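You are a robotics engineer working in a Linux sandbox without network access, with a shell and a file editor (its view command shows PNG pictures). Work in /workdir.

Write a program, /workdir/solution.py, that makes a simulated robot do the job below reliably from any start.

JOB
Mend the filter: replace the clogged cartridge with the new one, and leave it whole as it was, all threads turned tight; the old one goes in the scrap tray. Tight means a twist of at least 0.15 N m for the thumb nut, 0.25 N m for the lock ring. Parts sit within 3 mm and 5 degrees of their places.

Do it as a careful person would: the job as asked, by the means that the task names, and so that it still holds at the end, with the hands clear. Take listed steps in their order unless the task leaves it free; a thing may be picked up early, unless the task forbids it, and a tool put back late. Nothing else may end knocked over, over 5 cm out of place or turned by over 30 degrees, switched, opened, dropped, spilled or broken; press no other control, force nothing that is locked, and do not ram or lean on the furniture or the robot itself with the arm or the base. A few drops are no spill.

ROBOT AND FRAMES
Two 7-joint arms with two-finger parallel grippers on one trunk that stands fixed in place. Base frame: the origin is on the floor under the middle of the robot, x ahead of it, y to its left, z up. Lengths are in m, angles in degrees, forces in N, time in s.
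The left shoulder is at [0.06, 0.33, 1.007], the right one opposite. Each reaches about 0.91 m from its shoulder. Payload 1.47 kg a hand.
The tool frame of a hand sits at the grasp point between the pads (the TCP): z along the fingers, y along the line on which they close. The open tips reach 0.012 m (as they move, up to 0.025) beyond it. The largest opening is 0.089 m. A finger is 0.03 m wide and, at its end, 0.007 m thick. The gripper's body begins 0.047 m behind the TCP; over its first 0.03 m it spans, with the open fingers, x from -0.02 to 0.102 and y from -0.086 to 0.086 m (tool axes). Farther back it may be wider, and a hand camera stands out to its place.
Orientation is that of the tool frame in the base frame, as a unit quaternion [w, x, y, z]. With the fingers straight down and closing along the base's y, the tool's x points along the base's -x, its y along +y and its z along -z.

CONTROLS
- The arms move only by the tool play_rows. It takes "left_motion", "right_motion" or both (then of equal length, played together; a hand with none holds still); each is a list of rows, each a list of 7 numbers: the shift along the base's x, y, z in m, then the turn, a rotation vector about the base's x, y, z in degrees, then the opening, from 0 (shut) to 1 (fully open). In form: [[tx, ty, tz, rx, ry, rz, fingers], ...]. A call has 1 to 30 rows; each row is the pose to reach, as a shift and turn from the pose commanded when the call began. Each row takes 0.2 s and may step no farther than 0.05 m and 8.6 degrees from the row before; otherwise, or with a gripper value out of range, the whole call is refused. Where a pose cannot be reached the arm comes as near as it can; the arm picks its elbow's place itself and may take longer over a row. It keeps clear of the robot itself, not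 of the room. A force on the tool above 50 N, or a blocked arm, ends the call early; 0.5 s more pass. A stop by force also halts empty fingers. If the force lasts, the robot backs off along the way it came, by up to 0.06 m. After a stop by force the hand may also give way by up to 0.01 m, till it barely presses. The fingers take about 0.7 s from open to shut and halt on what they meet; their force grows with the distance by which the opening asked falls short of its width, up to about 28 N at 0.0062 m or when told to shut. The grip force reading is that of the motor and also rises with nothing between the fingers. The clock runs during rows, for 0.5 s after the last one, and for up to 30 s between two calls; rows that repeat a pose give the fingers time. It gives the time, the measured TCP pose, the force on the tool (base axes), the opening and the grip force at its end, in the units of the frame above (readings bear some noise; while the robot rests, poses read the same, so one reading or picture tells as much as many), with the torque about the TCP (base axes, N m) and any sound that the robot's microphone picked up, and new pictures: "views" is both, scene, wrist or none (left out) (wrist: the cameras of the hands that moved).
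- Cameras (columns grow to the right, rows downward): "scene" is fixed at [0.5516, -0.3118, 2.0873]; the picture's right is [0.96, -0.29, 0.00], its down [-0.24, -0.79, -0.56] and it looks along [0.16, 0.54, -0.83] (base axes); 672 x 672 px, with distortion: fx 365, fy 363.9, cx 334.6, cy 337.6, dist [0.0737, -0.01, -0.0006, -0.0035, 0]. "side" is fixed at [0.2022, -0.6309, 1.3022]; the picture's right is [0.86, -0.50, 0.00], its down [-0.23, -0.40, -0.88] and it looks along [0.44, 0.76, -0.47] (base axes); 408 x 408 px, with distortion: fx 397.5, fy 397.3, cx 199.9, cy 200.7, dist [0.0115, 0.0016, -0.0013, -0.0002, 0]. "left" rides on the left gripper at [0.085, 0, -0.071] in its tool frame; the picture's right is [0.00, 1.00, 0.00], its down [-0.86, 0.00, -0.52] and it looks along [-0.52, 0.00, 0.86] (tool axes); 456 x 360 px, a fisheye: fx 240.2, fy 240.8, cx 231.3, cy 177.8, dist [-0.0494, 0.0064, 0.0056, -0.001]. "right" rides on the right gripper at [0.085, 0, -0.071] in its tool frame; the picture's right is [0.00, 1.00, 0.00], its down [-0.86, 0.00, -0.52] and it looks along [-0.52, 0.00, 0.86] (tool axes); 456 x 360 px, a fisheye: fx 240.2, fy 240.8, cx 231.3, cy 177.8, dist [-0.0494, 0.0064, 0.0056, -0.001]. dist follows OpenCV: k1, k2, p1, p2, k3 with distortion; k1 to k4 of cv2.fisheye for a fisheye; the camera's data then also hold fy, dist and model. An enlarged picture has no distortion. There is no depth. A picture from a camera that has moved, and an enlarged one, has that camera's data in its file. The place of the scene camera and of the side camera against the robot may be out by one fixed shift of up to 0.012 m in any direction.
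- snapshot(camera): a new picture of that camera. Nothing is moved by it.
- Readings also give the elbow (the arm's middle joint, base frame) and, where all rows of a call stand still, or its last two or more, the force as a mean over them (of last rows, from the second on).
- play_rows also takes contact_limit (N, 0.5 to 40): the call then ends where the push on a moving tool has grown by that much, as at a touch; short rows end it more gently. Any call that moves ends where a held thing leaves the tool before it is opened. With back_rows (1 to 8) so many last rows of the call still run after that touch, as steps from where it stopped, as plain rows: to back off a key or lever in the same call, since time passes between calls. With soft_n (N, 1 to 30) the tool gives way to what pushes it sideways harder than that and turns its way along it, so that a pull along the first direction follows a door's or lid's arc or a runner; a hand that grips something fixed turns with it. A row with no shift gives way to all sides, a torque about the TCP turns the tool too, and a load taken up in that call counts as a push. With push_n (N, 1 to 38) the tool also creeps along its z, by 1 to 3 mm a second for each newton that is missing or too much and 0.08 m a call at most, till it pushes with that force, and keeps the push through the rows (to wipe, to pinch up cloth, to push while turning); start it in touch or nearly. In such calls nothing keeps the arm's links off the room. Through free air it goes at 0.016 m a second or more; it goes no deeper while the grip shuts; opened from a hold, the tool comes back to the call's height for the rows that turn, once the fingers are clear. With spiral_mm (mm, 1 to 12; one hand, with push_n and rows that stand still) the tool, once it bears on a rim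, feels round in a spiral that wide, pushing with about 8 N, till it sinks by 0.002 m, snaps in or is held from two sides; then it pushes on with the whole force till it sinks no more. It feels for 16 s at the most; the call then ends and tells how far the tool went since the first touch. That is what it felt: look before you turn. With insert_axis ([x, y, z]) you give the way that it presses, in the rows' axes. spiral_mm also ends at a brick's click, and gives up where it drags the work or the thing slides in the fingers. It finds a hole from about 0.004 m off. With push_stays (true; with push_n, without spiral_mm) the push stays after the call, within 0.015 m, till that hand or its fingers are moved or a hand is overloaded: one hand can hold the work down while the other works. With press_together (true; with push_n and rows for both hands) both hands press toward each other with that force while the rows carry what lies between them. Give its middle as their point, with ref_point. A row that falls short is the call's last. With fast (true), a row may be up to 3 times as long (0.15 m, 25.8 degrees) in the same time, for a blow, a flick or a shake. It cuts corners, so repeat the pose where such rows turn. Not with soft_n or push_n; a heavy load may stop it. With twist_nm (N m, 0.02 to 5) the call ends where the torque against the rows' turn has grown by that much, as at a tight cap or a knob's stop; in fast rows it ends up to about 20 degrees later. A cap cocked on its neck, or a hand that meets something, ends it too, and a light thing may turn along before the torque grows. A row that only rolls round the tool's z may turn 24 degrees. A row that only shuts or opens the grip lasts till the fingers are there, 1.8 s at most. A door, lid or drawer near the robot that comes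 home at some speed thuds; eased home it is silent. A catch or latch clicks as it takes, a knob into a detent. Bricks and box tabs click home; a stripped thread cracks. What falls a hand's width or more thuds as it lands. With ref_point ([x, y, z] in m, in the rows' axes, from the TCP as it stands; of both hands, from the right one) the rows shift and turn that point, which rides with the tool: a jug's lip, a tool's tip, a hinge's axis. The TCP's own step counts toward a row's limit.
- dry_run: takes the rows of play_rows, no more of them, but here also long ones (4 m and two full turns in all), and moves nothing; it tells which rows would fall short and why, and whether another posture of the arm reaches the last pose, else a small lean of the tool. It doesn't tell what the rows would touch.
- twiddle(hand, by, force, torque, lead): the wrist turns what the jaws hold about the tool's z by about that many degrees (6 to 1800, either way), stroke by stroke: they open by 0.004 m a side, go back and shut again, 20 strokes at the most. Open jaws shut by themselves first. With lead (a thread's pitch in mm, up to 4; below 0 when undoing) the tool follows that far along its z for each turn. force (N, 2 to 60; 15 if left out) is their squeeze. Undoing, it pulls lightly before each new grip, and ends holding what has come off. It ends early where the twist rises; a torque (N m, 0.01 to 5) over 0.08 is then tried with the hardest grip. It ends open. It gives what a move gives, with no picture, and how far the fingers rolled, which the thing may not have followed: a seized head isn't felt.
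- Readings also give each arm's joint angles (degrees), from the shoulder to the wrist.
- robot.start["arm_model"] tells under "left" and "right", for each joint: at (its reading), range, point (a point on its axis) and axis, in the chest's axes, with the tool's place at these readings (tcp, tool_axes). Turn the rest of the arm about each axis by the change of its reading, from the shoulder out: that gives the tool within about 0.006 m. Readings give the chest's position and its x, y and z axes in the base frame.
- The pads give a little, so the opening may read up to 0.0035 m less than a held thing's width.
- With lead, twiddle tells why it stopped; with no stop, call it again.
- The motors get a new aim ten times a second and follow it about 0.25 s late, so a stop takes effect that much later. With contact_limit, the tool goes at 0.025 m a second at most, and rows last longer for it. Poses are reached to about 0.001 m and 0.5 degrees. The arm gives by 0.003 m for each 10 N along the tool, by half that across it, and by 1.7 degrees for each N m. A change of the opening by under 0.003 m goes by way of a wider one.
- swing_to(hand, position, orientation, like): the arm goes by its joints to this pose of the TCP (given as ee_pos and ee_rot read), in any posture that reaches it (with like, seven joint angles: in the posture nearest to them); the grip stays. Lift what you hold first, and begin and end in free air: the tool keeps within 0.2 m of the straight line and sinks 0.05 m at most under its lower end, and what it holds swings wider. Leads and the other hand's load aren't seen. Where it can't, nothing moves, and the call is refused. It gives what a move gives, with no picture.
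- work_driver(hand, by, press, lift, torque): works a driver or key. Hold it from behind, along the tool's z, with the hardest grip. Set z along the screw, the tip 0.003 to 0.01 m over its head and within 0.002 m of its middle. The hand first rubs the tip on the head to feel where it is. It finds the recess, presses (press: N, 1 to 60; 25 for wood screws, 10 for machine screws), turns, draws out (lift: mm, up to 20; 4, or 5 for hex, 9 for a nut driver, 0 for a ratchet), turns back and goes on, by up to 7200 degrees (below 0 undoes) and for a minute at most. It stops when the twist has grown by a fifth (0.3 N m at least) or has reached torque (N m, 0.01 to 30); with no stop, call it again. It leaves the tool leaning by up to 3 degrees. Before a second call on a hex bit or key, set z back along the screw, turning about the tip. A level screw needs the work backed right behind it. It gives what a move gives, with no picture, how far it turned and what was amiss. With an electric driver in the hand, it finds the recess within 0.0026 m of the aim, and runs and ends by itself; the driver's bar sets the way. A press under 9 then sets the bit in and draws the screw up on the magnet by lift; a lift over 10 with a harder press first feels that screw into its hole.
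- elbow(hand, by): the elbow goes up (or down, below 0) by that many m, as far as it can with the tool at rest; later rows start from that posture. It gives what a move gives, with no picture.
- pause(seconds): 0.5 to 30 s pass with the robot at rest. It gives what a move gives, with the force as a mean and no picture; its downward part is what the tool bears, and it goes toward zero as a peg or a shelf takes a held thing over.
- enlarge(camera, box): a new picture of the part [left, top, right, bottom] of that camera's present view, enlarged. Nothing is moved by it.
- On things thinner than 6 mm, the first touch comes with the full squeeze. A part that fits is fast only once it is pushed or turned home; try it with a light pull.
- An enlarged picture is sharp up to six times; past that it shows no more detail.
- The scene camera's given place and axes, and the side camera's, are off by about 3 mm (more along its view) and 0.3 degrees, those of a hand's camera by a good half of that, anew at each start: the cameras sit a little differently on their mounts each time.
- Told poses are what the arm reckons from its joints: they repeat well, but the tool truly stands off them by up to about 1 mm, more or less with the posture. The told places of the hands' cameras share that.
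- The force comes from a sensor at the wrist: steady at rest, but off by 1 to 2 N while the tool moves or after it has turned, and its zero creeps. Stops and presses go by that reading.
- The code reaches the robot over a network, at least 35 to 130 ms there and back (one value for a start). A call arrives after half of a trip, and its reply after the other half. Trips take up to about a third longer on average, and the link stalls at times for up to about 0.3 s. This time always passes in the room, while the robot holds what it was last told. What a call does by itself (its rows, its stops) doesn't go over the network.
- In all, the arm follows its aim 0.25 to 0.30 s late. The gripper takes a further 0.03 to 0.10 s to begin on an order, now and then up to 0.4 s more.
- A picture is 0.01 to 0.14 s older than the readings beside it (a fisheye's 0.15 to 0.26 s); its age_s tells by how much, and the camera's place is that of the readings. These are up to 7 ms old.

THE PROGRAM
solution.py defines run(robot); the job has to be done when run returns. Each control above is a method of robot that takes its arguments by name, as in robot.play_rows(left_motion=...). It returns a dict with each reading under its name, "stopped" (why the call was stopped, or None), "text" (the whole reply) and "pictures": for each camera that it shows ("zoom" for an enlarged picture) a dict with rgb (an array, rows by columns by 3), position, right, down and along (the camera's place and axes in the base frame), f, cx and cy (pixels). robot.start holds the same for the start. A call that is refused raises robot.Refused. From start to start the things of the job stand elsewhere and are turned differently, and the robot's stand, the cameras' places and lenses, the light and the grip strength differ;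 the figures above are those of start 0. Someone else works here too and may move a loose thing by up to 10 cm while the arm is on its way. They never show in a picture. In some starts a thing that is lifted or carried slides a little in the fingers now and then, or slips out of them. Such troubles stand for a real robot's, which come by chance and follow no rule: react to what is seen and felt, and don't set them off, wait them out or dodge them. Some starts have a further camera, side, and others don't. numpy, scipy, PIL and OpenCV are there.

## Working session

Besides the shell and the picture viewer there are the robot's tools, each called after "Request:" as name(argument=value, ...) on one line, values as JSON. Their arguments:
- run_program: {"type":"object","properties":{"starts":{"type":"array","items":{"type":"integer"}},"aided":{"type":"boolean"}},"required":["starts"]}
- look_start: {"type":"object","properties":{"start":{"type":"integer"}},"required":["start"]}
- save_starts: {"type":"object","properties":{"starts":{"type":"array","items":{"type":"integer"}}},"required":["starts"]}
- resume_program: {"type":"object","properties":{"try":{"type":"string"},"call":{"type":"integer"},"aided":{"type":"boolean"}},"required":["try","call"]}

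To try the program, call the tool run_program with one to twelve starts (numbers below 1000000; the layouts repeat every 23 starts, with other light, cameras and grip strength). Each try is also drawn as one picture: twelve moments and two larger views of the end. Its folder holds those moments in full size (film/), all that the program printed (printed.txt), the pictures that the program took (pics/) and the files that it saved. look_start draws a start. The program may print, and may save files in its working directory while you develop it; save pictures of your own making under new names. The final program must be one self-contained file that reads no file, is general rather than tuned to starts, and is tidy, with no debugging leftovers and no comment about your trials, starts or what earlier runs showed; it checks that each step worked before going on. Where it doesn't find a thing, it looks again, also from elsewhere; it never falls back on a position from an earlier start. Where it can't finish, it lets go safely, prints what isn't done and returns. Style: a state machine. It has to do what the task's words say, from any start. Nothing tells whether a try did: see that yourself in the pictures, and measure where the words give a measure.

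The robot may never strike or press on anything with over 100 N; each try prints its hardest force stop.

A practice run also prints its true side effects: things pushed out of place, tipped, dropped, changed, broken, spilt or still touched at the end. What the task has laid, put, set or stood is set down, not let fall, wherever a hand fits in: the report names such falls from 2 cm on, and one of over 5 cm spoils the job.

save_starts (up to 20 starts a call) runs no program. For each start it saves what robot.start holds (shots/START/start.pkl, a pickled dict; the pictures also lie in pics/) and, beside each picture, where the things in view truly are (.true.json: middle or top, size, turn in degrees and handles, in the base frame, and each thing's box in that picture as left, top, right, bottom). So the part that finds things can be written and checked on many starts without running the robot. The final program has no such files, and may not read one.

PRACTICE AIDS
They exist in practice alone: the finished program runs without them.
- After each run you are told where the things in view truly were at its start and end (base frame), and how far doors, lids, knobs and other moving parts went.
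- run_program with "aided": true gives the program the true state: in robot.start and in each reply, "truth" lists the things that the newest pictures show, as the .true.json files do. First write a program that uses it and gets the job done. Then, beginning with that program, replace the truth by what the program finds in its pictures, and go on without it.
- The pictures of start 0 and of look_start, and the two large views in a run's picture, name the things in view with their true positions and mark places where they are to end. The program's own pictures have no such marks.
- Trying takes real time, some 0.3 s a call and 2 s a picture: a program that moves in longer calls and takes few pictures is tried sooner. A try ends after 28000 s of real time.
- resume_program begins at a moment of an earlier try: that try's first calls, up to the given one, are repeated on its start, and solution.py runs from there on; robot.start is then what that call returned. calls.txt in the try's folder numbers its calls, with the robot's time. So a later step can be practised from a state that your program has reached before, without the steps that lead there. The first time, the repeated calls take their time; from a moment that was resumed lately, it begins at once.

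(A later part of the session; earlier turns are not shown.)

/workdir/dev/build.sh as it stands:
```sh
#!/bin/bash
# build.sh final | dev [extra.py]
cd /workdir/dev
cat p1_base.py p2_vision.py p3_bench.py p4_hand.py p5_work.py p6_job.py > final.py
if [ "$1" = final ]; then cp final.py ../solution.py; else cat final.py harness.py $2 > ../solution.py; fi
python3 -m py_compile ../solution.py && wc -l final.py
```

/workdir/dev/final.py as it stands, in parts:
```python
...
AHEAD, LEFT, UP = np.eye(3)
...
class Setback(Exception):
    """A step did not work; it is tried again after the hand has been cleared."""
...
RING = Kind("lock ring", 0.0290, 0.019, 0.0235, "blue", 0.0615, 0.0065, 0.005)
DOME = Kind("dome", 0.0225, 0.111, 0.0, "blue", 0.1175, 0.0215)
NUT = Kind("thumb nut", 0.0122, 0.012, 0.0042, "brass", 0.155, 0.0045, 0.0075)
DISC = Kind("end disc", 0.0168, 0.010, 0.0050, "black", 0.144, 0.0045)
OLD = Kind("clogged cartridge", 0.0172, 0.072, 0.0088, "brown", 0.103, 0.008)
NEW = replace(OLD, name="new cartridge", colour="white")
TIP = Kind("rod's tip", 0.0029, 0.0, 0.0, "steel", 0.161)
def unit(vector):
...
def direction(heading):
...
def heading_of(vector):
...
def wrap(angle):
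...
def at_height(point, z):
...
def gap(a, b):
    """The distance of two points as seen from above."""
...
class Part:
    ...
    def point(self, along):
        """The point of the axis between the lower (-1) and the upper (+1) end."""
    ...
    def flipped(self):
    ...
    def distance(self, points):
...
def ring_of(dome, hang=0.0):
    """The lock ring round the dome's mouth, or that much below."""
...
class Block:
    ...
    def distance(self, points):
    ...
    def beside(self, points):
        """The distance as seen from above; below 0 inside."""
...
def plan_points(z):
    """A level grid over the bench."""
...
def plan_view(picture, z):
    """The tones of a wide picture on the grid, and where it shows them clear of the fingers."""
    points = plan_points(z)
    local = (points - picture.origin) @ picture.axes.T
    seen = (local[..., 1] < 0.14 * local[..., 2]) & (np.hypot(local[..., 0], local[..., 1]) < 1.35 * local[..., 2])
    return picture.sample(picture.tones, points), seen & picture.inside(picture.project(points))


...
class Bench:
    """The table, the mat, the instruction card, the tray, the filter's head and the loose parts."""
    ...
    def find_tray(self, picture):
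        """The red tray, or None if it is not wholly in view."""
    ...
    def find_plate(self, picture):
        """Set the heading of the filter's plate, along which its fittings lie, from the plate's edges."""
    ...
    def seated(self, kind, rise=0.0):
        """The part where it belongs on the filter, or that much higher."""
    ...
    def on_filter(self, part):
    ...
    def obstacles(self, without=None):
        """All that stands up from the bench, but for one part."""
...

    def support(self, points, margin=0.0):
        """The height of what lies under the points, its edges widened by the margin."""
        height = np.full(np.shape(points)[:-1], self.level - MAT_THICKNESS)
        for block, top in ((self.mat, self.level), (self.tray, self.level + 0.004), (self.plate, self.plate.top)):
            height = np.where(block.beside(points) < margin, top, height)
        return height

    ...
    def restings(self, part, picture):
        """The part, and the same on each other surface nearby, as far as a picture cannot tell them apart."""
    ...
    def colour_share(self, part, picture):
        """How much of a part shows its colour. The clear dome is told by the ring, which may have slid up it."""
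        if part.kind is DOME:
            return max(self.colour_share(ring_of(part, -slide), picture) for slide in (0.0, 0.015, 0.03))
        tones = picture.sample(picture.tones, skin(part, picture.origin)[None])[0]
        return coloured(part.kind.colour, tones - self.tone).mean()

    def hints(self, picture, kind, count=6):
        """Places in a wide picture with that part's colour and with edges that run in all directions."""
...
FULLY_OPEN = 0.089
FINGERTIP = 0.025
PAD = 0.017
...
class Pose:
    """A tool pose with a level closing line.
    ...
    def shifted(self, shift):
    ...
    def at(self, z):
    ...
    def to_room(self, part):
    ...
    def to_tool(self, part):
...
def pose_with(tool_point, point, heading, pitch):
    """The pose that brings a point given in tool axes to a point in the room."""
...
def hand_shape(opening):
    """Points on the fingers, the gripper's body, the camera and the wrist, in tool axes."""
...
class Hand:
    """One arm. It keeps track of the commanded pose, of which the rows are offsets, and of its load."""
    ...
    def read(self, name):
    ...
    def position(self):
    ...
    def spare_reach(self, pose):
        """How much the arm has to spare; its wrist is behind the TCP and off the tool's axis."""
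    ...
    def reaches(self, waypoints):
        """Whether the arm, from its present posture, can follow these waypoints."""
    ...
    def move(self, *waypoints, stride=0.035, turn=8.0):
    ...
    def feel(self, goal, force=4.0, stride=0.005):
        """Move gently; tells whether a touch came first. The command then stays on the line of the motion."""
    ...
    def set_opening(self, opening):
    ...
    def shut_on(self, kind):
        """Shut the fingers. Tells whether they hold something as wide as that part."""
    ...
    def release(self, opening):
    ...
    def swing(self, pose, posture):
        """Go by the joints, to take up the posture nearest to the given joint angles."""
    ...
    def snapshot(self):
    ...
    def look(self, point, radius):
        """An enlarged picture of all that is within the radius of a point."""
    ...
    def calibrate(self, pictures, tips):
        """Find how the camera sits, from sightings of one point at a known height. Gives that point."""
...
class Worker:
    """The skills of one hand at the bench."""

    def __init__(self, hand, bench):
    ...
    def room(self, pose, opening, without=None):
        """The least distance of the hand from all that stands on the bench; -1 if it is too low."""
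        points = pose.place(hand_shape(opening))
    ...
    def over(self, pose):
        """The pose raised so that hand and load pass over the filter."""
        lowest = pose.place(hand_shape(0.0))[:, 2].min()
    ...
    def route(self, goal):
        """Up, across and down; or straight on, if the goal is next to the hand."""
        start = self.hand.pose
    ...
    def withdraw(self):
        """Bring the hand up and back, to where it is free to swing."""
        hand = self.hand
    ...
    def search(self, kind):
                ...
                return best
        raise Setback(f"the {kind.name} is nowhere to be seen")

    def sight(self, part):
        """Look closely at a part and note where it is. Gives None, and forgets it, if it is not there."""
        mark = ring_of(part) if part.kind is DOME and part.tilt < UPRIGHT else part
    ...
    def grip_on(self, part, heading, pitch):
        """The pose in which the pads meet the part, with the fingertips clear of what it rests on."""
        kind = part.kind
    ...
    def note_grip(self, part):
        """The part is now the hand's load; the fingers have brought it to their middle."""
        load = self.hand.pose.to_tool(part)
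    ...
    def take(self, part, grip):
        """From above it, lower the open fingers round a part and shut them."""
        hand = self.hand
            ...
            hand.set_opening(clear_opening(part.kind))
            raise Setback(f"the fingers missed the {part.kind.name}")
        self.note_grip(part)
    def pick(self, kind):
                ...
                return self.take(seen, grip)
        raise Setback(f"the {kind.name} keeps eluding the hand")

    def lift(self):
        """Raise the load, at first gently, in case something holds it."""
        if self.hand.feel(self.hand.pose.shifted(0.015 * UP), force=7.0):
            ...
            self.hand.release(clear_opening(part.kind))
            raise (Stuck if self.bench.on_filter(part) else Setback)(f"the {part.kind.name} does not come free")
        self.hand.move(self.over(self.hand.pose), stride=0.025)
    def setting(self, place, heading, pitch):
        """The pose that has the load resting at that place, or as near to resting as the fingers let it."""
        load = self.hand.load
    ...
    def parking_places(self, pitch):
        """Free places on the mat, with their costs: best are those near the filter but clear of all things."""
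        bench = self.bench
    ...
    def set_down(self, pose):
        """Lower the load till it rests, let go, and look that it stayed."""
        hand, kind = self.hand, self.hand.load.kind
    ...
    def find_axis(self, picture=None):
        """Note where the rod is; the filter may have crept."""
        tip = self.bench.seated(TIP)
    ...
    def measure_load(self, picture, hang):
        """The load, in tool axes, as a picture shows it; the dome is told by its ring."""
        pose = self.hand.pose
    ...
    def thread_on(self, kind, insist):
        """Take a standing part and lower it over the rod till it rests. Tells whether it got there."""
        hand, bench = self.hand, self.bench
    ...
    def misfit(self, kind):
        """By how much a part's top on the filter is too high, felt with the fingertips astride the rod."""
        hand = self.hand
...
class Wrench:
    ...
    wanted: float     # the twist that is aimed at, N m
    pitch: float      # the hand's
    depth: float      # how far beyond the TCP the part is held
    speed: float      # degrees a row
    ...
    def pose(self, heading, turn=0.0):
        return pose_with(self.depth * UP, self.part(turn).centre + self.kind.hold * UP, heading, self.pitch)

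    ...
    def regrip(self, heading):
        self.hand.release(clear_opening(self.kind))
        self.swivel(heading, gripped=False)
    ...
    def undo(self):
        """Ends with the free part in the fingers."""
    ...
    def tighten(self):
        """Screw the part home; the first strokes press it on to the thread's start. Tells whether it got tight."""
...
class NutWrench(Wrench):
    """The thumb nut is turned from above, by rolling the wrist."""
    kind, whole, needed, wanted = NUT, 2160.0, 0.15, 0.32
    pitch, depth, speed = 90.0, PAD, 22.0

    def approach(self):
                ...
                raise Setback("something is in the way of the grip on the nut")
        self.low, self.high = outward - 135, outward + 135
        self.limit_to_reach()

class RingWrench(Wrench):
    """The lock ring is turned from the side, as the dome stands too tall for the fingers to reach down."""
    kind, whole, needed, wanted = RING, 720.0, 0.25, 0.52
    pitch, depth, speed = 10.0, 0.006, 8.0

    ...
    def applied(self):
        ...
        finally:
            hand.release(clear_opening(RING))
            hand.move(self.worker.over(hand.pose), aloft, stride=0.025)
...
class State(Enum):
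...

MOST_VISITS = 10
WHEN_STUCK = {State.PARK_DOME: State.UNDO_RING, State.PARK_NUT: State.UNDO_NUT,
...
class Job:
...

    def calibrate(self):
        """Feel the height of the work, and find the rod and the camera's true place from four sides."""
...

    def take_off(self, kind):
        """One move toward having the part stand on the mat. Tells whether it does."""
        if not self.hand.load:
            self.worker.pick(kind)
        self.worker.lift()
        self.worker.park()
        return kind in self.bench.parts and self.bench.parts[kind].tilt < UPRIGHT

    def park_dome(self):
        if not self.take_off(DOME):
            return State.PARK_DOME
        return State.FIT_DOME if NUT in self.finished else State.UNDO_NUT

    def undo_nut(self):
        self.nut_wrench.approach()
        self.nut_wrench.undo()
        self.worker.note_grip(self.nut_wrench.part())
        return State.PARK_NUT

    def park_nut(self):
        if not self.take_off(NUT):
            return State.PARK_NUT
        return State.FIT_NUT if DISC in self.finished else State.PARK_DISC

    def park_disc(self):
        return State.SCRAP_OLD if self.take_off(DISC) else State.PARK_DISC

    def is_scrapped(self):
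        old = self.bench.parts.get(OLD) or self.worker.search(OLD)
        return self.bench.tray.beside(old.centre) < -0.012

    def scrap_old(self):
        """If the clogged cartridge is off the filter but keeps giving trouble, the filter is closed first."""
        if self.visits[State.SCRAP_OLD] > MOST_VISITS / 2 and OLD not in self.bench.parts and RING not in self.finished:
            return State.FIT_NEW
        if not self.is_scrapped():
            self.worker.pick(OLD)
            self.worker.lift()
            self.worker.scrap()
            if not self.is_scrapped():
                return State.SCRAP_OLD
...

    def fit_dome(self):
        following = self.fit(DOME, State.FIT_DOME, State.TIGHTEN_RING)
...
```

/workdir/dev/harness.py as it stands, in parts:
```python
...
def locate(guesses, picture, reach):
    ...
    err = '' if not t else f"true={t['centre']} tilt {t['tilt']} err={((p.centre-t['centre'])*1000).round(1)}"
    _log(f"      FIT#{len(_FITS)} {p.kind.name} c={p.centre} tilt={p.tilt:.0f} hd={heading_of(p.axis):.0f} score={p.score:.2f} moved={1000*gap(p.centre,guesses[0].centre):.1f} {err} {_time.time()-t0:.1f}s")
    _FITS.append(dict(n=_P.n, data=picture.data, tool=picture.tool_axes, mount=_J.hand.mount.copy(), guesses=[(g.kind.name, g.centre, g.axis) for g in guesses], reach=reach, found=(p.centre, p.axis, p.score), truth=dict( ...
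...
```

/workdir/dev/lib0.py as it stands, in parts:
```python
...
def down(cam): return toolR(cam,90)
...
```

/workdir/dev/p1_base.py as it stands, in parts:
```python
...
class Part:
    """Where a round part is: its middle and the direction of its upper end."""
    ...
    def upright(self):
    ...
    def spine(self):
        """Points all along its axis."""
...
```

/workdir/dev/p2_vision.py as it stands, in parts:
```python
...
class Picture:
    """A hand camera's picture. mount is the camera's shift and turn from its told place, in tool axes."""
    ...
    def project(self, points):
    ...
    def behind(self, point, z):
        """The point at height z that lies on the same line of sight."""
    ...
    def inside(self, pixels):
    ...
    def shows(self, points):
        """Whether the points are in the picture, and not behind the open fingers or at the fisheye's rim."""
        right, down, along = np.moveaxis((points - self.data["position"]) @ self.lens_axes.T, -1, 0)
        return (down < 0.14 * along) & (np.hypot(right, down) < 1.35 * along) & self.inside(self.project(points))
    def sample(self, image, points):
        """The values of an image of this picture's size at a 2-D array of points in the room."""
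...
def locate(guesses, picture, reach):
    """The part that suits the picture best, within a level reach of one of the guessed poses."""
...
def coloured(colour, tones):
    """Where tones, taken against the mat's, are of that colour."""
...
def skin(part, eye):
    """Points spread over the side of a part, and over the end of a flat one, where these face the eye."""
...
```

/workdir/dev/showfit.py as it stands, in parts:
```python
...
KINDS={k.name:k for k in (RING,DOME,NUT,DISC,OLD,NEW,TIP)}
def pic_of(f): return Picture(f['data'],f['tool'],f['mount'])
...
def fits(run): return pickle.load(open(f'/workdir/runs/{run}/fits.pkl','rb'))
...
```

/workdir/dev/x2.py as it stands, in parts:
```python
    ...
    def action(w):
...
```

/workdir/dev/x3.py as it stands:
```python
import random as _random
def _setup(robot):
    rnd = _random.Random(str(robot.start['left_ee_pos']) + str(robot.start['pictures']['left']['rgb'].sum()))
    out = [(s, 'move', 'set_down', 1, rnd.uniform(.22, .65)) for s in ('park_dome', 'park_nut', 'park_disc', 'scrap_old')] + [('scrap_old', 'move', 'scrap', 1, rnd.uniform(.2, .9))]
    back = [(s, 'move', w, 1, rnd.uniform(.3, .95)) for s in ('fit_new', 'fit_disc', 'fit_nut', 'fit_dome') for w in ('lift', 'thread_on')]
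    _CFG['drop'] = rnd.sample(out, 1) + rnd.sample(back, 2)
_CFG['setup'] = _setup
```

```bash
cd /workdir && cat > dev/sub.py <<'EOF'
def sub(path, old, new, count=1):
    path = '/workdir/dev/' + path
    s = open(path).read()
    assert s.count(old) >= 1, (path, old[:60])
    assert count != 1 or s.count(old) == 1, ('many', path, old[:60])
    open(path, 'w').write(s.replace(old, new))
EOF
PYTHONPATH=dev python3 - <<'EOF'
from sub import sub
sub('p2_vision.py', '(points - self.data["position"]) @ self.lens_axes.T', '(points - self.origin) @ self.axes.T')
p = 'p3_bench.py'
sub(p, '''    points = plan_points(z)
    local = (points - picture.origin) @ picture.axes.T
    seen = (local[..., 1] < 0.14 * local[..., 2]) & (np.hypot(local[..., 0], local[..., 1]) < 1.35 * local[..., 2])
    return picture.sample(picture.tones, points), seen & picture.inside(picture.project(points))
''', '''    points = plan_points(z)
    return picture.sample(picture.tones, points), picture.shows(points)
''')
sub(p, '''    def support(self, points, margin=0.0):''', '''    def clearance(self, part):
        """How far a loose part is from all else; well below 0 it cannot be there."""
        return min(solid.distance(part.spine).min() for solid in self.obstacles(part.kind)) - part.kind.radius

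    def support(self, points, margin=0.0):''')
sub(p, '''        tones = picture.sample(picture.tones, skin(part, picture.origin)[None])[0]
        return coloured(part.kind.colour, tones - self.tone).mean()
''', '''        points = skin(part, picture.origin)
        if not len(points):
            return 0.0
        return coloured(part.kind.colour, picture.sample(picture.tones, points[None]) - self.tone).mean()
''')
EOF
cat > dev/p5_work.py <<'EOF'
# ---------------------------------------------------------------------------------------------
# Finding, taking and setting down parts
# ---------------------------------------------------------------------------------------------

OVERVIEWS = [(0.53, 0.18, 1.12), (0.58, 0.42, 1.12), (0.56, -0.05, 1.12), (0.42, 0.18, 1.16)]
REST = (0.30, 0.42, 1.15)
OVER_HAND = (15, -20, 0, 100, 0, 50, 15)
FROM_THE_SIDE = (82, 101, -67, 138, 18, -59, 88)
ALOFT = 1.03
RING_HANG = 0.0105
DETOUR = 5.0


def clear_opening(kind):
    return 2 * kind.radius + (0.016 if kind in (NUT, DISC) else 0.02)


def opening_for(load):
    """The opening that goes round a part, given in tool axes; it is wider if the part lies askew."""
    return round(min(FULLY_OPEN, clear_opening(load.kind) + 0.05 * abs(load.axis[1])), 3)


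def fits_rod(load, pitch):
    """Whether a part held that way can go on to the rod without another grip."""
    if load.axis @ Pose(UP, 0.0, pitch).axes[2] < 0.99:
        return False
    return abs(pitch - 90) < 3 and abs(load.centre[0]) < 0.004 if load.kind.flat else 35 < pitch < 78


def righting(load):
    """The best way to set a load down: the quarter turns that it then is from upright, the pitch, and the load."""
    options = []
    for way, quarters in product(load.ways, (0, 1, -1, 2)):
        exact = wrap(np.degrees(np.arctan2(-way.axis[2], way.axis[0])) + 90 * quarters)
        if 15 < exact < 132:
            options.append((abs(quarters), np.clip(exact, 27.0, 120.0), way))
    return min(options, key=lambda option: option[0])


def cheapest(options, work_out):
    """Yield (cost, pose) by rising cost. Options are (cost, *choices); work_out(*choices) gives (surcharge, pose)."""
    heap = [(cost, index, None) for index, (cost, *_) in enumerate(options)]
    heapify(heap)
    while heap and heap[0][0] < np.inf:
        cost, index, pose = heappop(heap)
        if pose:
            yield cost, pose
        else:
            surcharge, pose = work_out(*options[index][1:])
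            heappush(heap, (cost + surcharge, index, pose))


class Worker:
    """The skills of one hand at the bench."""

    def __init__(self, hand):
        self.hand, self.bench = hand, None
        self.failed_grips = []

    def room(self, pose, opening, without=None):
        """The least distance of the hand from all that stands on the bench; -1 if it is too low."""
        points = pose.place(hand_shape(opening))
        low = points[points[:, 2] < self.bench.level + 0.02]
        if (low[:, 2] < self.bench.support(low, 0.003) + 0.001).any():
            return -1.0
        return min(solid.distance(points[points[:, 2] < solid.top + 0.03]).min(initial=1.0)
                   for solid in self.bench.obstacles(without))

    def over(self, pose, load=None):
        """The pose raised so that hand and load pass over the filter."""
        lowest, load = pose.place(hand_shape(0.0))[:, 2].min(), load or self.hand.load
        if load:
            part = pose.to_room(load)
            lowest = min(lowest, part.centre[2] - part.depth - 0.005 - RING_HANG * (part.kind is DOME))
        return pose.shifted(UP * max(0.0, self.bench.seated(DOME).top + 0.012 - lowest))

    def route(self, goal):
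        """Up, across and down; or straight on, if the goal is next to the hand."""
        start = self.hand.pose
        if gap(start.position, goal.position) < 0.02 and np.abs(start.axes - goal.axes).max() < 0.2:
            return [goal]
        return [self.over(start), self.over(goal), goal]

    def awkwardness(self, pose, load):
        """The cost of a pose round a part, for being near to other things or to the end of the arm's reach."""
        spare = min(self.hand.spare_reach(pose), self.hand.spare_reach(self.over(pose, load)))
        room = self.room(pose, opening_for(load), load.kind) if spare > 0.004 else -1.0
        return 300 * max(0.0, 0.025 - room) + 30 * max(0.0, 0.03 - spare) if room > 0.003 else np.inf

    def choose(self, ranked):
        """The first of the ranked poses that the arm can go to from its present posture, or None."""
        return next((pose for _, pose in islice(ranked, 25) if self.hand.reaches(self.route(pose))), None)

    def withdraw(self):
        """Bring the hand up and back, to where it is free to swing."""
        hand = self.hand
        if hand.pose.position[2] < ALOFT:
            clear = self.over(hand.pose)
            back = max(0.0, gap(clear.position, hand.shoulder) - 0.5) * direction(hand.outward(clear.position))
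            hand.move(clear, clear.shifted(-back).at(ALOFT))

    def go_aloft(self, place):
        """Swing to a high place on the hand's own side, from which its camera looks straight down."""
        self.withdraw()
        self.hand.swing(Pose(self.hand.mirror * place, 0.0, 60.0), OVER_HAND)

    def overview(self, place=OVERVIEWS[0]):
        self.go_aloft(place)
        self.hand.set_opening(FULLY_OPEN)
        return self.hand.snapshot()

    def recognise(self, kind, picture, place):
        """The part near that place, standing or lying; its score falls if its colour or its place is wrong."""
        bench = self.bench
        axes = [UP, *(direction(heading) for heading in np.arange(0, 180, min(15, 0.8 / kind.length)))]
        guesses = [bench.resting(kind, place, axis) for axis in axes]
        guesses = [replace(guess, centre=picture.behind(place, guess.centre[2])) for guess in guesses]
        part = locate(guesses, picture, 0.02 + kind.length / 3)
        if part.lying:
            part = max(part, part.flipped(), key=lambda way: bench.colour_share(way, picture))
        part.centre = picture.behind(part.centre, bench.support(part.centre, 0.004) + part.depth)
        possible = picture.shows(part.centre) and bench.clearance(part) > -0.8 * kind.radius
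        return replace(part, score=possible * part.score * min(1.0, bench.colour_share(part, picture) / 0.4))

    def candidates(self, kind):
        """What may be that part, as seen from one place after another."""
        for viewpoint in OVERVIEWS:
            picture = self.overview(viewpoint)
            self.bench.tray = self.bench.find_tray(picture) or self.bench.tray
            for place in self.bench.hints(picture, kind):
                yield self.recognise(kind, self.hand.look(place, 0.05 + kind.length / 2), place)

    def search(self, kind):
        """Look over the bench till the part is seen beyond doubt, or else take the best of all that was seen."""
        self.bench.parts.pop(kind, None)
        likely = []
        for part in self.candidates(kind):
            likely += [part] * bool(part.score > 0.3)
            if part.score > 0.52:
                break
        if not likely:
            raise Setback(f"the {kind.name} is nowhere to be seen")
        self.bench.parts[kind] = max(likely, key=lambda part: part.score)
        return self.bench.parts[kind]

    def sight(self, part):
        """Look closely at a part and note where it is. Gives None, and forgets it, if it is not there."""
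        mark = ring_of(part) if part.kind is DOME and part.upright else part
        picture = self.hand.look(mark.centre, mark.kind.radius + mark.kind.length / 4 + 0.025)
        found = max((locate([guess], picture, 0.015) for guess in self.bench.restings(mark, picture)),
                    key=lambda candidate: candidate.score)
        if found.score < 0.3:
            self.bench.parts.pop(part.kind, None)
            return None
        self.bench.parts[part.kind] = replace(part, centre=part.centre + found.centre - mark.centre, axis=found.axis)
        return self.bench.parts[part.kind]

    def grip_on(self, part, heading, pitch, offset=0.0):
        """The pose in which the pads meet the part, with the fingertips clear of what it rests on."""
        kind = part.kind
        upward = part.axis if kind is DOME else UP * (not part.lying)
        pose = pose_with(np.array([offset, 0.0, PAD]), part.centre + kind.hold * upward, heading, pitch)
        tips = pose.place(hand_shape(opening_for(pose.to_tool(part))))
        tips = tips[np.argsort(tips[:, 2])[:12]]
        return pose.shifted(UP * max(0.0, (self.bench.support(tips, 0.003) + 0.0015 - tips[:, 2]).max()))

    def grips(self, part):
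        """The ways to take a loose part, as (cost, pose) by rising cost.

        Best is a grip that can go on to the rod, or one that lets the part be turned nearer to upright.
        Any other grip is a detour by way of a better place.
        """
        kind, outward = part.kind, self.hand.outward(part.centre)
        if part.lying:
            swivels = {wrap(heading_of(part.axis) + turn + skew - outward): 1.5 * DETOUR * bool(skew)
                       for turn, skew in product((0, 180), (0, -30, 30))}
        else:
            swivels = dict.fromkeys(range(-135, 136, 15), 0.0)
        best_pitch = kind.pitch if part.upright else 115

        def work_out(heading, pitch, offset):
            pose = self.grip_on(part, heading, pitch, offset)
            load = pose.to_tool(part)
            on_pads = (abs(load.spine[:, 0]) < 0.013) & (load.spine[:, 2] < FINGERTIP - 0.001)
            if on_pads.mean() * kind.length < 0.003:
                return np.inf, pose
            helps = fits_rod(load, pitch) if part.upright else righting(load)[0] < (1 if part.lying else 2)
            failures = sum(gap(pose.position, old.position) < 0.01 and np.abs(pose.axes - old.axes).max() < 0.2
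                           for old in self.failed_grips)
            return self.awkwardness(pose, load) + DETOUR * (failures + (not helps)), pose

        return cheapest([(swivels[swivel] + abs(swivel) / 150 + abs(pitch - best_pitch) / 40 + 200 * abs(offset),
                          outward + swivel, pitch, offset) for swivel, pitch, offset in
                         product(swivels, (30, 40, 50, 60, 70, 90, 110, 120), (0, -0.008, 0.008) if kind.flat else (0,))],
                        work_out)

    def note_grip(self, part):
        """The part is now the hand's load; the fingers have brought it to their middle."""
        load = self.hand.pose.to_tool(part)
        self.hand.load = replace(load, centre=load.centre * [1, 0, 1], axis=unit(load.axis * [1, 0, 1]))
        self.bench.parts.pop(part.kind, None)

    def take(self, part, grip):
        """From above it, lower the open fingers round a part and shut them."""
        hand = self.hand
        blocked = hand.feel(grip) and hand.position[2] > grip.position[2] + 0.003
        if blocked or not (hand.shut_on(part.kind) or part.lying and hand.width > 2 * part.kind.radius):
            self.bench.parts.pop(part.kind, None)
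            self.failed_grips.append(grip)
            raise Setback(f"the fingers missed the {part.kind.name}")
        self.note_grip(part)

    def take_from_filter(self, part):
        hand, heading = self.hand, self.hand.outward(part.centre)
        hand.set_opening(clear_opening(part.kind))
        hand.move(*self.route(self.over(self.grip_on(part, heading, part.kind.pitch))))
        self.find_axis()
        part = replace(part, centre=at_height(self.bench.axis, part.centre[2]))
        self.take(part, self.grip_on(part, heading, part.kind.pitch))

    def take_from_bench(self, part):
        """Go to a loose part, and take it if a close look shows it where it was thought to be."""
        hand, grip = self.hand, self.choose(self.grips(part))
        if grip is None:
            self.search(part.kind)
            raise Setback(f"the {part.kind.name} cannot be reached")
        load = grip.to_tool(part)
        hand.set_opening(opening_for(load))
        hand.move(*self.route(grip.shifted(0.055 * UP)))
        seen = self.sight(part)
        if seen and np.linalg.norm(seen.centre - part.centre) < 0.006:
            swivel = wrap(heading_of(seen.axis) - heading_of(part.axis)) if part.lying else 0.0
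            grip = pose_with(load.centre, seen.centre, grip.heading + swivel, grip.pitch).at(grip.position[2])
            hand.move(grip.shifted(0.055 * UP))
            self.take(seen, grip)

    def whereabouts(self, kind):
        return self.bench.parts.get(kind) or self.search(kind)

    def pick(self, kind):
        """Take a part from wherever it is."""
        for _ in range(5):
            if self.hand.load:
                return
            part = self.whereabouts(kind)
            (self.take_from_filter if self.bench.on_filter(part) else self.take_from_bench)(part)
        if not self.hand.load:
            raise Setback(f"the {kind.name} keeps eluding the hand")

    def lift(self):
        """Raise the load, at first gently, in case something holds it."""
        if self.hand.feel(self.hand.pose.shifted(0.015 * UP), force=7.0):
            part = self.bench.parts[self.hand.load.kind] = self.hand.pose.to_room(self.hand.load)
            self.hand.release()
            raise (Stuck if self.bench.on_filter(part) else Setback)(f"the {part.kind.name} does not come free")
        self.hand.move(self.over(self.hand.pose), stride=0.025)

    def setting(self, place, swivel, pitch):
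        """The pose that has the load resting at that place, or as near to resting as the fingers let it."""
        load, heading = self.hand.load, self.hand.outward(place) + swivel
        resting = self.bench.resting(load.kind, place, Pose(place, heading, pitch).axes @ load.axis)
        pose = pose_with(load.centre, resting.centre, heading, pitch)
        floor = resting.centre[2] - resting.depth
        return pose.shifted(UP * max(0.0, floor + 0.0012 - pose.place(hand_shape(0.0))[:, 2].min()))

    def settled(self, pose):
        """The load as it comes to rest when it is let go in that pose."""
        part = pose.to_room(self.hand.load)
        return self.bench.resting(part.kind, part.centre, unit(part.axis * ([1, 1, 0] if part.lying else UP)))

    def parking_places(self):
        """Free places on the mat, with their costs: best are those near the filter but clear of all things."""
        bench = self.bench
        places = plan_points(bench.level + 0.005)[::8, ::8].reshape(-1, 3)
        places = places[(bench.mat.beside(places) < -0.035) & (bench.tray.beside(places) > 0.04)
                        & (bench.plate.beside(places) > 0.035)]
        room = np.min([solid.distance(places) for solid in bench.obstacles()], axis=0)
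        plate, edge = bench.plate.beside(places), -bench.mat.beside(places)
        far = np.linalg.norm((places - self.hand.shoulder)[:, :2], axis=1) - (0.64 if self.hand.load.kind.flat else 0.7)
        shortfalls = np.maximum(0, [0.1 - room, 0.06 - edge, 0.11 - edge, 0.06 - plate, far])
        return zip([30, 30, 6, 30, 40] @ shortfalls + 3 * np.linalg.norm(places - bench.axis, axis=1), places)

    def set_down(self, pose):
        """Lower the load till it rests, let go, and look that it stayed."""
        hand, part = self.hand, self.settled(pose)
        hand.move(*self.route(pose.shifted(0.03 * UP)))
        hand.feel(pose.shifted(-0.012 * UP), force=3.0, stride=0.003)
        hand.release()
        hand.move(pose.shifted(0.055 * UP), stride=0.02)
        self.sight(part)

    def park(self):
        """Set the load down on the mat, as near to upright as the grip allows, where it is easy to take again."""
        hand = self.hand
        _, pitch, hand.load = righting(hand.load)

        def work_out(place, swivel):
            pose = self.setting(place, swivel, pitch)
            part = self.settled(pose)
            cost = self.awkwardness(pose, hand.load) if self.bench.clearance(part) > 0.02 else np.inf
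            return cost + (cost < np.inf and next(self.grips(part), [4 * DETOUR])[0]), pose

        pose = self.choose(cheapest([(cost + abs(swivel) / 150, place, swivel) for (cost, place), swivel
                                     in product(self.parking_places(), range(-120, 121, 40))], work_out))
        if pose is None:
            self.go_aloft(OVERVIEWS[0])
            raise Setback(f"no way was found to set the {hand.load.kind.name} down")
        self.set_down(pose)

    def scrap(self):
        """Set the load down in the tray, after a fresh look at where that is; failing that, on the mat."""
        hand, bench = self.hand, self.bench
        outward = hand.outward(bench.tray.centre)
        hand.move(*self.route(self.over(Pose(bench.tray.centre - 0.14 * direction(outward), outward, OLD.pitch))))
        bench.tray = bench.find_tray(hand.snapshot()) or bench.tray
        _, pitch, hand.load = righting(hand.load)

        def work_out(short, swivel):
            pose = self.setting(bench.tray.centre - short * direction(outward), swivel, pitch)
            return self.awkwardness(pose, hand.load) / 3, pose

        pose = self.choose(cheapest([(40 * short + abs(swivel) / 150, short, swivel) for short, swivel
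                                     in product((0.0, 0.012, 0.024), range(-90, 91, 15))], work_out))
        if pose is None:
            return self.park()
        self.set_down(pose)

    def find_axis(self, picture=None):
        """Note where the rod is; the filter may have crept."""
        tip = self.bench.seated(TIP)
        tip = locate([tip], picture or self.hand.look(tip.centre, 0.025), 0.005)
        if tip.score > 0.55:
            self.bench.axis = at_height(tip.centre, 0.0)

    def measure_load(self, picture, hang):
        """The load, in tool axes, as a picture shows it; the dome is told by its ring."""
        pose = self.hand.pose
        load = pose.to_room(self.hand.load)
        load.centre += self.hand.position - pose.position
        mark = ring_of(load, hang) if load.kind is DOME else load
        found = locate([mark], picture, 0.006)
        return replace(self.hand.load, centre=self.hand.load.centre + (found.centre - mark.centre) @ pose.axes,
                       score=found.score)

    def thread_on(self, kind, insist):
        """Take a standing part and lower it over the rod till it rests. Tells whether it got there."""
        hand, bench = self.hand, self.bench
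        self.pick(kind)
        if not fits_rod(hand.load, hand.pose.pitch):
            self.lift()
            return False
        picture = hand.look(hand.pose.place(hand.load.centre), kind.radius + kind.length / 4 + 0.02)
        hand.load = taken = self.measure_load(picture, 0.0)
        self.lift()
        seat, outward = bench.seated(kind), hand.outward(bench.axis)
        aside = (0.012 + (RING if kind is DOME else kind).radius) * direction(outward)
        hover = self.over(pose_with(taken.centre, seat.centre - aside, outward, hand.pose.pitch))
        hand.move(*self.route(hover))
        picture = hand.look(bench.seated(TIP).centre - aside / 2 + 0.02 * UP, 0.035 + kind.length / 4)
        self.find_axis(picture)
        held = self.measure_load(picture, RING_HANG)
        slid = np.linalg.norm(held.centre - taken.centre) > (0.002 if kind.flat else 0.003)
        if (slid or held.score < 0.5 * taken.score) and not insist:
            return False
        return self.lower_on(pose_with(held.centre, bench.seated(kind, kind.travel).centre, outward, hand.pose.pitch))

    def lower_on(self, goal):
        """Lower the load down the rod, or raise it again if it does not come to rest at the goal.

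        A nut that slides past the start of the thread has its countersunk side up.
        """
        hand = self.hand
        hand.move(goal.at(hand.pose.position[2]))
        touched = hand.feel(goal.shifted(0.012 * UP)) or hand.feel(goal.shifted(-0.005 * UP), stride=0.002)
        if hand.load.kind is NUT and not touched:
            hand.load = hand.load.flipped()
        elif hand.position[2] < goal.position[2] + 0.0035:
            return True
        hand.move(self.over(hand.pose), stride=0.02)
        return False

    def misfit(self, kind):
        """By how much a part's top on the filter is too high, felt with the fingertips astride the rod."""
        hand = self.hand
        pose = pose_with(FINGERTIP * UP, self.bench.seated(kind).point(1), hand.outward(self.bench.axis), 90.0)
        above = self.over(pose.shifted(0.02 * UP))
        hand.move(*self.route(above))
        hand.set_opening(2 * kind.bore + 0.003 if kind.bore else 0.0)
        if not hand.feel(pose.shifted(0.005 * UP), force=3.0):
            hand.feel(pose.shifted(-0.01 * UP), force=3.0, stride=0.002)
        excess = hand.position[2] - pose.position[2] + 0.0005
        hand.move(above)
        return excess

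    def is_seated(self, kind):
        """Let go and feel whether a part is in its seat. It is noted as on the filter if it is found there at all."""
        self.hand.release()
        self.hand.move(self.over(self.hand.pose), stride=0.025)
        excess = self.misfit(kind)
        if excess > -0.005:
            self.bench.parts[kind] = self.bench.seated(kind, excess)
        return abs(excess) < 0.002


EOF
PYTHONPATH=dev python3 - <<'EOF'
from sub import sub
p = 'p6_job.py'
sub(p, "    pitch: float      # the hand's\n", "")
sub(p, "heading, self.pitch)", "heading, self.kind.pitch)")
sub(p, "pitch, depth, speed = 90.0, PAD, 22.0", "depth, speed = PAD, 22.0")
sub(p, "pitch, depth, speed = 10.0, 0.006, 8.0", "depth, speed = 0.006, 8.0")
sub(p, "self.hand.release(clear_opening(self.kind))", "self.hand.release()", 0)
sub(p, "hand.release(clear_opening(RING))", "hand.release()")
sub(p, """        self.low, self.high = outward - 135, outward + 135
""", """        hand.load = None
        self.low, self.high = outward - 135, outward + 135
""")
s = open('/workdir/dev/p6_job.py').read()
i = s.index("MOST_VISITS = 10")
open('/workdir/dev/p6_job.py', 'w').write(s[:i] + '''MOST_VISITS = 16
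WHEN_STUCK = {State.PARK_DOME: State.UNDO_RING, State.PARK_NUT: State.UNDO_NUT,
              State.FIT_NUT: State.TIGHTEN_NUT, State.FIT_DOME: State.TIGHTEN_RING}
GOALS = {OLD: "putting the clogged cartridge in the scrap tray", NEW: "fitting the new cartridge",
         DISC: "putting the end disc back", NUT: "tightening the thumb nut",
         DOME: "putting the dome back", RING: "tightening the lock ring"}


class Job:
    """The state machine: each state is the method of its name and gives the next state.

    The left hand does the work. The right one only fetches the clogged cartridge if that has rolled to its side.
    """

    def __init__(self, robot):
        self.robot = robot
        self.left, self.right = Worker(Hand(robot, "left")), Worker(Hand(robot, "right"))
        self.worker = self.right
        self.bench = self.nut_wrench = self.ring_wrench = None
        self.visits = Counter()
        self.finished = set()

    @property
    def hand(self):
        return self.worker.hand

    def run(self):
        state = State.SURVEY
        while state is not State.DONE and self.visits[state] < MOST_VISITS:
            self.visits[state] += 1
            try:
                if not self.hand.load:
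                    self.hand_over(self.left)
                state = getattr(self, state.name.lower())()
            except (Setback, self.robot.Refused) as setback:
                print(f"{state.name}: {setback}")
                self.attempt(self.clear_hand)
                if isinstance(setback, Stuck):
                    state = WHEN_STUCK.get(state, state)
        if state is State.DONE:
            print("The filter is mended.")
        else:
            self.attempt(self.let_go)
            missing = [words for kind, words in GOALS.items() if kind not in self.finished]
            print(f"Gave up at {state.name}. Not done:", "; ".join(missing) or "the final check")

    def hand_over(self, worker):
        """Let that worker take over, once the other one is out of the way."""
        if worker is not self.worker:
            self.worker.go_aloft(REST)
            self.worker = worker

    def attempt(self, action):
        try:
            action()
        except (Setback, self.robot.Refused) as setback:
            print(f"While clearing the hand: {setback}")
            if self.hand.has_lost_load:
                self.attempt(action)

    def clear_hand(self):
        """Empty the hand and bring it up clear of the work. What slipped out near the rod is felt for there."""
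        hand = self.hand
        lost = hand.has_lost_load and hand.pose.to_room(hand.load)
        if lost or not hand.load:
            hand.release()
        if self.bench:
            hand.move(self.worker.over(hand.pose), stride=0.02)
        if lost and gap(lost.centre, self.bench.axis) < 0.06:
            self.worker.is_seated(lost.kind)
        if hand.load:
            self.worker.park()

    def let_go(self):
        """Lower what is still held till it rests, open the fingers and draw back."""
        if self.hand.load and not self.hand.has_lost_load:
            self.hand.feel(self.hand.pose.at(self.bench.level), force=3.0)
        self.hand.release()
        self.worker.withdraw()

    def survey(self):
        """Find the mat, the card, the tray, the filter and the new cartridge."""
        picture = self.worker.overview(OVERVIEWS[(self.visits[State.SURVEY] - 1) % len(OVERVIEWS)])
        bench = Bench(picture)
        if bench.tray is None:
            raise Setback("the tray is not in view")
        close = self.hand.look(at_height(bench.axis, bench.level + 0.1), 0.09)
        nut = locate([bench.seated(NUT)], close, 0.045)
        if nut.score * min(1.0, bench.colour_share(nut, close) / 0.3) < 0.3:
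            raise Setback("the filter was not recognised")
        bench.axis = at_height(nut.centre, 0.0)
        bench.find_plate(picture)
        self.bench = self.left.bench = self.right.bench = bench
        self.nut_wrench, self.ring_wrench = NutWrench(self.left), RingWrench(self.left)
        self.worker.search(NEW)
        return State.CALIBRATE

''' + s[s.index("    def calibrate(self):", i):s.index("    def take_off(self, kind):")] + '''    def take_off(self, kind):
        """One move toward having the part stand on the mat. Tells whether it does."""
        self.worker.pick(kind)
        self.worker.lift()
        self.worker.park()
        return kind in self.bench.parts and self.bench.parts[kind].upright

    def park_dome(self):
        if not self.take_off(DOME):
            return State.PARK_DOME
        return State.FIT_DOME if NUT in self.finished else State.UNDO_NUT

    def undo_nut(self):
        self.nut_wrench.approach()
        self.nut_wrench.undo()
        self.worker.note_grip(self.nut_wrench.part())
        return State.PARK_NUT

    def park_nut(self):
        if not self.take_off(NUT):
            return State.PARK_NUT
        return State.FIT_NUT if DISC in self.finished else State.PARK_DISC

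    def park_disc(self):
        return State.SCRAP_OLD if self.take_off(DISC) else State.PARK_DISC

    def is_scrapped(self):
        return self.bench.tray.beside(self.worker.whereabouts(OLD).centre) < -0.012

    def scrap_old(self):
        """A cartridge that fell into the tray is set down anew if it can be taken.

        If it is off the filter but keeps giving trouble, the filter is closed first.
        """
        visits, old = self.visits[State.SCRAP_OLD], self.bench.parts.get(OLD)
        if not self.hand.load:
            if visits > 6 and not (old and self.bench.on_filter(old)) and RING not in self.finished:
                return State.FIT_NEW
            if visits > 3 and self.is_scrapped():
                return self.after_scrapping()
            old = self.worker.whereabouts(OLD)
            if old.centre[1] < 0.02 and not self.bench.on_filter(old):
                self.hand_over(self.right)
        self.worker.pick(OLD)
        self.worker.lift()
        self.worker.scrap()
        return self.after_scrapping() if OLD in self.bench.parts and self.is_scrapped() else State.SCRAP_OLD

    def after_scrapping(self):
        self.finished.add(OLD)
        return State.CHECK if RING in self.finished else State.FIT_NEW

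    def put_on(self, kind, state):
        """One try at getting the part on to the rod; if it does not go, it is parked to be taken afresh."""
        if self.worker.thread_on(kind, insist=self.visits[state] > MOST_VISITS / 2):
            return True
        self.worker.park()
        return False

    def confirm(self, kind):
        if not self.worker.is_seated(kind):
            raise Setback(f"the {kind.name} is not in its seat")
        self.finished.add(kind)

    def fit(self, kind, state, following):
        if not self.put_on(kind, state):
            return state
        self.confirm(kind)
        return following

    def fit_new(self):
        return self.fit(NEW, State.FIT_NEW, State.FIT_DISC)

    def fit_disc(self):
        return self.fit(DISC, State.FIT_DISC, State.FIT_NUT)

    def fit_nut(self):
        if not self.put_on(NUT, State.FIT_NUT):
            return State.FIT_NUT
        self.nut_wrench.undone = NutWrench.whole
        return State.TIGHTEN_NUT

    def tighten_nut(self):
        wrench = self.nut_wrench
        wrench.approach()
        if not wrench.tighten():
            print("The thumb nut does not get tight; it is put on anew.")
            self.worker.is_seated(NUT)
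            return State.FIT_NUT
        if wrench.cocked:
            print("The thumb nut went tight too soon; it is undone again.")
            return State.UNDO_NUT
        self.confirm(NUT)
        return State.FIT_DOME

''' + s[s.index("    def fit_dome(self):"):])
EOF
sed -i 's/tilt={p.tilt:.0f}/tilt={np.degrees(np.arccos(np.clip(p.axis[2],-1,1))):.0f}/' dev/harness.py; dev/build.sh dev x3.py; grep -n "\.tilt\|UPRIGHT\|RIGHT_REST\|other_hand\|leave_on_filter" dev/final.py; awk 'length>120' dev/final.py
```

```text
1689 final.py
        xx, xy, yy = (cv2.GaussianBlur(weight * (a * b).sum(2), (0, 0), blur) for a, b in ((gx, gx), (gx, gy), (gy, gy)))
                         product(swivels, (30, 40, 50, 60, 70, 90, 110, 120), (0, -0.008, 0.008) if kind.flat else (0,))],
```

```bash
cd /workdir && cat > dev/t9.py <<'EOF'
# recognise on saved search pictures
import sys,glob,re; sys.path.insert(0,'/workdir/dev')
from showfit import *
from multiprocessing import Pool
import json
def loadpic(path):
    d=json.load(open(path[:-4]+'.json')); d={k:np.array(v) if isinstance(v,list) else v for k,v in d.items()}; d['rgb']=cv2.imread(path)[...,::-1].copy(); return Picture(d,np.eye(3),np.zeros(6))
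NAMES={'dome':'filter dome'}
def bench_of(run,F):
    first=[p for p in sorted(glob.glob(f'/workdir/runs/{run}/pics/*_left.png')) if not p.split('/')[-1].startswith('000')][0]
    pic=loadpic(first); B=Bench(pic); B.axis=at_height(F[0]['found'][0],0); B.find_plate(pic); return B
def one(run):
    F=fits(run); B=bench_of(run,F); w=Worker(None); w.bench=B; out=[]; seen=set()
    for i,f in enumerate(F):
        if len(f['guesses'])<5: continue
        kind=KINDS[f['guesses'][0][0]]; pic=pic_of(f); place=pic.behind(f['guesses'][0][1],B.level)
        key=(kind.name,*np.round(place[:2]/0.015))
        if key in seen: continue
        seen.add(key)
        B.parts={}
        for k in (DOME,NUT,DISC,OLD,NEW):
            t=f['truth'].get(NAMES.get(k.name,k.name))
            if t and t['tilt']<5 and k is not kind: B.parts[k]=Part(k,np.array(t['centre']),UP)
        p=w.recognise(kind,pic,place); t=f['truth'].get(NAMES.get(kind.name,kind.name)); c=np.array(t['centre'])
        out.append((gap(c,pic.behind(place,c[2]))<0.06 and c[2]>.7, run[-7:],i,kind.name,round(p.score,2),round(1000*np.linalg.norm(p.centre-c)),t['tilt'],int(p.lying)))
    return out
if __name__=='__main__':
    R=sum(Pool(8).map(one,[x.split('/')[-1] for x in sorted(glob.glob('/workdir/runs/'+sys.argv[1]))]),[])
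    for near in (True,False):
        print('TRUE' if near else 'FALSE')
        for k in KINDS:
            L=sorted([r for r in R if r[0]==near and r[3]==k],key=lambda r:r[4])
            if L: print(' ',k,' '.join(f"{r[4]}"+(f"/{r[5]}mm" if near else '')+('L' if r[7] else '')+(f"[{r[1][-2:]}#{r[2]}]" if (near and (r[4]<.45 or r[5]>5)) or (not near and r[4]>.25) else '') for r in L if near or r[4]>0), '' if near else f'({len(L)})')
EOF
nproc; time python3 dev/t9.py '018_*'
```

```text
2
TRUE
  dome 0.43/7mmL[51#71] 0.46/7mmL[57#11] 0.46/9mmL[57#16] 0.47/7mmL[57#12] 0.47/7mmL[57#13] 0.48/13mmL[18#12] 0.48/2mm 0.48/4mmL 0.49/2mm 0.5/8mmL[18#13] 0.5/2mm 0.51/5mmL 0.53/8mmL[51#74] 0.55/8mmL[53#11] 0.56/1mm 0.56/8mmL[18#14] 0.56/5mm 
  thumb nut 0.11/137mmL[55#47] 0.64/2mm 0.74/1mm 0.75/1mm 0.76/1mm 0.76/2mm 0.77/2mm 0.78/1mm 
  end disc 0.59/2mm 0.6/2mm 0.61/2mm 0.61/2mm 0.64/1mm 0.66/2mm 0.68/1mm 0.71/1mm 0.8/3mmL 
  clogged cartridge 0.0/71mm[15#25] 0.36/8mmL[51#82] 0.39/5mmL[51#87] 0.42/9mmL[51#17] 0.45/4mmL 0.48/3mmL 0.48/3mmL 0.48/7mmL[51#19] 0.5/7mmL[51#31] 0.68/3mmL 
  new cartridge 0.0/1mm[47#1] 0.0/50mm[57#36] 0.62/4mm 0.62/2mm 0.63/3mm 0.69/1mm 0.69/1mm 0.69/2mm 0.75/2mm 0.76/2mm 0.77/0mm 0.78/2mm 0.79/1mm 
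FALSE
  dome 0.35L[18#16] 0.38L[18#17] 0.43L[18#15] 0.47L[49#43] 0.48L[49#45] 0.53L[49#46] 0.54L[49#47] (11)
  thumb nut  (2)
  end disc 0.34L[18#63] 0.39L[18#39] 0.39L[18#57] (13)
  clogged cartridge 0.02L 0.02L 0.02L 0.03L 0.06L 0.08L 0.11L 0.16L 0.2L 0.2L 0.21L 0.22L 0.23L 0.23L 0.23 0.24L 0.24L 0.25L 0.25L 0.25L 0.26L[16#25] 0.26L[16#190] 0.26L[16#299] 0.27L[16#90] 0.27L[16#192] 0.27L[16#282] 0.28L[16#106] 0.28L[16#125] 0.31L[16#112] 0.33L[16#182] 0.34L[16#22] 0.34L[16#244] 0.35L[16#50] 0.35L[16#191] 0.36L[16#337] 0.37L[16#26] 0.37L[16#37] 0.37L[16#189] (63)
  new cartridge 0.18L 0.23L 0.4L[18#1] (5)
real	2m50.513s
user	5m1.638s
sys	0m13.675s
```

```bash
cd /workdir && python3 dev/showfit.py 5 300 018_start18 12 15 39 1 018_start49 46 018_start47 1 2 018_start16 26 018_start51 17 71; grep "FIT#[1-4] " runs/018_start47/log.txt runs/018_start18/log.txt | cut -c1-170;  grep "FIT#1[2-8] " runs/018_start18/log.txt | cut -c1-150
```

```text
runs/018_start47/log.txt:      FIT#1 new cartridge c=[0.6542 0.1643 0.785 ] tilt=0 hd=0 score=0.78 moved=12.9 true=[0.655, 0.164, 0.785] tilt 0 err=[-0.8  0.3  0. ] 3.3s
runs/018_start47/log.txt:      FIT#2 thumb nut c=[0.6504 0.3232 0.9039] tilt=0 hd=0 score=0.72 moved=1.4 true=[0.651, 0.323, 0.904] tilt 0 err=[-0.6  0.2 -0.1] 0.1s
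runs/018_start47/log.txt:      FIT#3 rod's tip c=[0.6503 0.3233 0.9099] tilt=0 hd=0 score=0.97 moved=0.1 true=[0.651, 0.323, 0.829] tilt 0 err=[-0.7  0.3 80.9] 0.0s
runs/018_start47/log.txt:      FIT#4 thumb nut c=[0.65   0.3234 0.9039] tilt=0 hd=0 score=0.77 moved=1.2 true=[0.651, 0.323, 0.904] tilt 0 err=[-1.   0.4 -0.1] 0.1s
runs/018_start18/log.txt:      FIT#1 new cartridge c=[0.9046 0.2624 0.7568] tilt=91 hd=98 score=0.45 moved=21.4 true=[0.821, 0.248, 0.785] tilt 0 err=[ 83.6  14.4 -28.2] 
runs/018_start18/log.txt:      FIT#2 new cartridge c=[0.8287 0.2491 0.776 ] tilt=0 hd=0 score=0.63 moved=31.7 true=[0.821, 0.248, 0.785] tilt 0 err=[ 7.7  1.1 -9. ] 3.2s
runs/018_start18/log.txt:      FIT#3 thumb nut c=[0.705  0.1066 0.9036] tilt=0 hd=0 score=0.63 moved=2.0 true=[0.704, 0.107, 0.904] tilt 0 err=[ 1.  -0.4 -0.4] 0.2s
runs/018_start18/log.txt:      FIT#4 rod's tip c=[0.7047 0.106  0.9096] tilt=0 hd=0 score=0.86 moved=0.7 true=[0.704, 0.107, 0.829] tilt 0 err=[ 0.7 -1.  80.6] 0.0s
      FIT#12 dome c=[0.6849 0.2959 0.7741] tilt=91 hd=88 score=0.53 moved=32.5 true=[0.685, 0.303, 0.776] tilt 95 err=[-0.1 -7.1 -1.9] 6.4s
      FIT#13 dome c=[0.687  0.3017 0.7684] tilt=89 hd=87 score=0.51 moved=45.8 true=[0.685, 0.303, 0.776] tilt 95 err=[ 2.  -1.3 -7.6] 5.2s
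      FIT#14 dome c=[0.6854 0.307  0.7735] tilt=89 hd=88 score=0.53 moved=7.6 true=[0.685, 0.303, 0.776] tilt 95 err=[ 0.4  4.  -2.5] 5.5s
      FIT#15 dome c=[0.6845 0.2858 0.7736] tilt=90 hd=87 score=0.36 moved=58.4 true=[0.685, 0.303, 0.776] tilt 95 err=[ -0.5 -17.2  -2.4] 5.5s
      FIT#16 dome c=[0.6773 0.1392 0.7829] tilt=89 hd=65 score=0.35 moved=6.5 true=[0.685, 0.303, 0.776] tilt 95 err=[  -7.7 -163.8    6.9] 7.6s
      FIT#17 dome c=[0.6671 0.1069 0.7852] tilt=89 hd=66 score=0.38 moved=7.7 true=[0.685, 0.303, 0.776] tilt 95 err=[ -17.9 -196.1    9.2] 7.9s
      FIT#18 dome c=[0.6853 0.2972 0.7716] tilt=90 hd=88 score=0.55 moved=10.4 true=[0.685, 0.303, 0.776] tilt 95 err=[ 0.3 -5.8 -4.4] 0.2s
```

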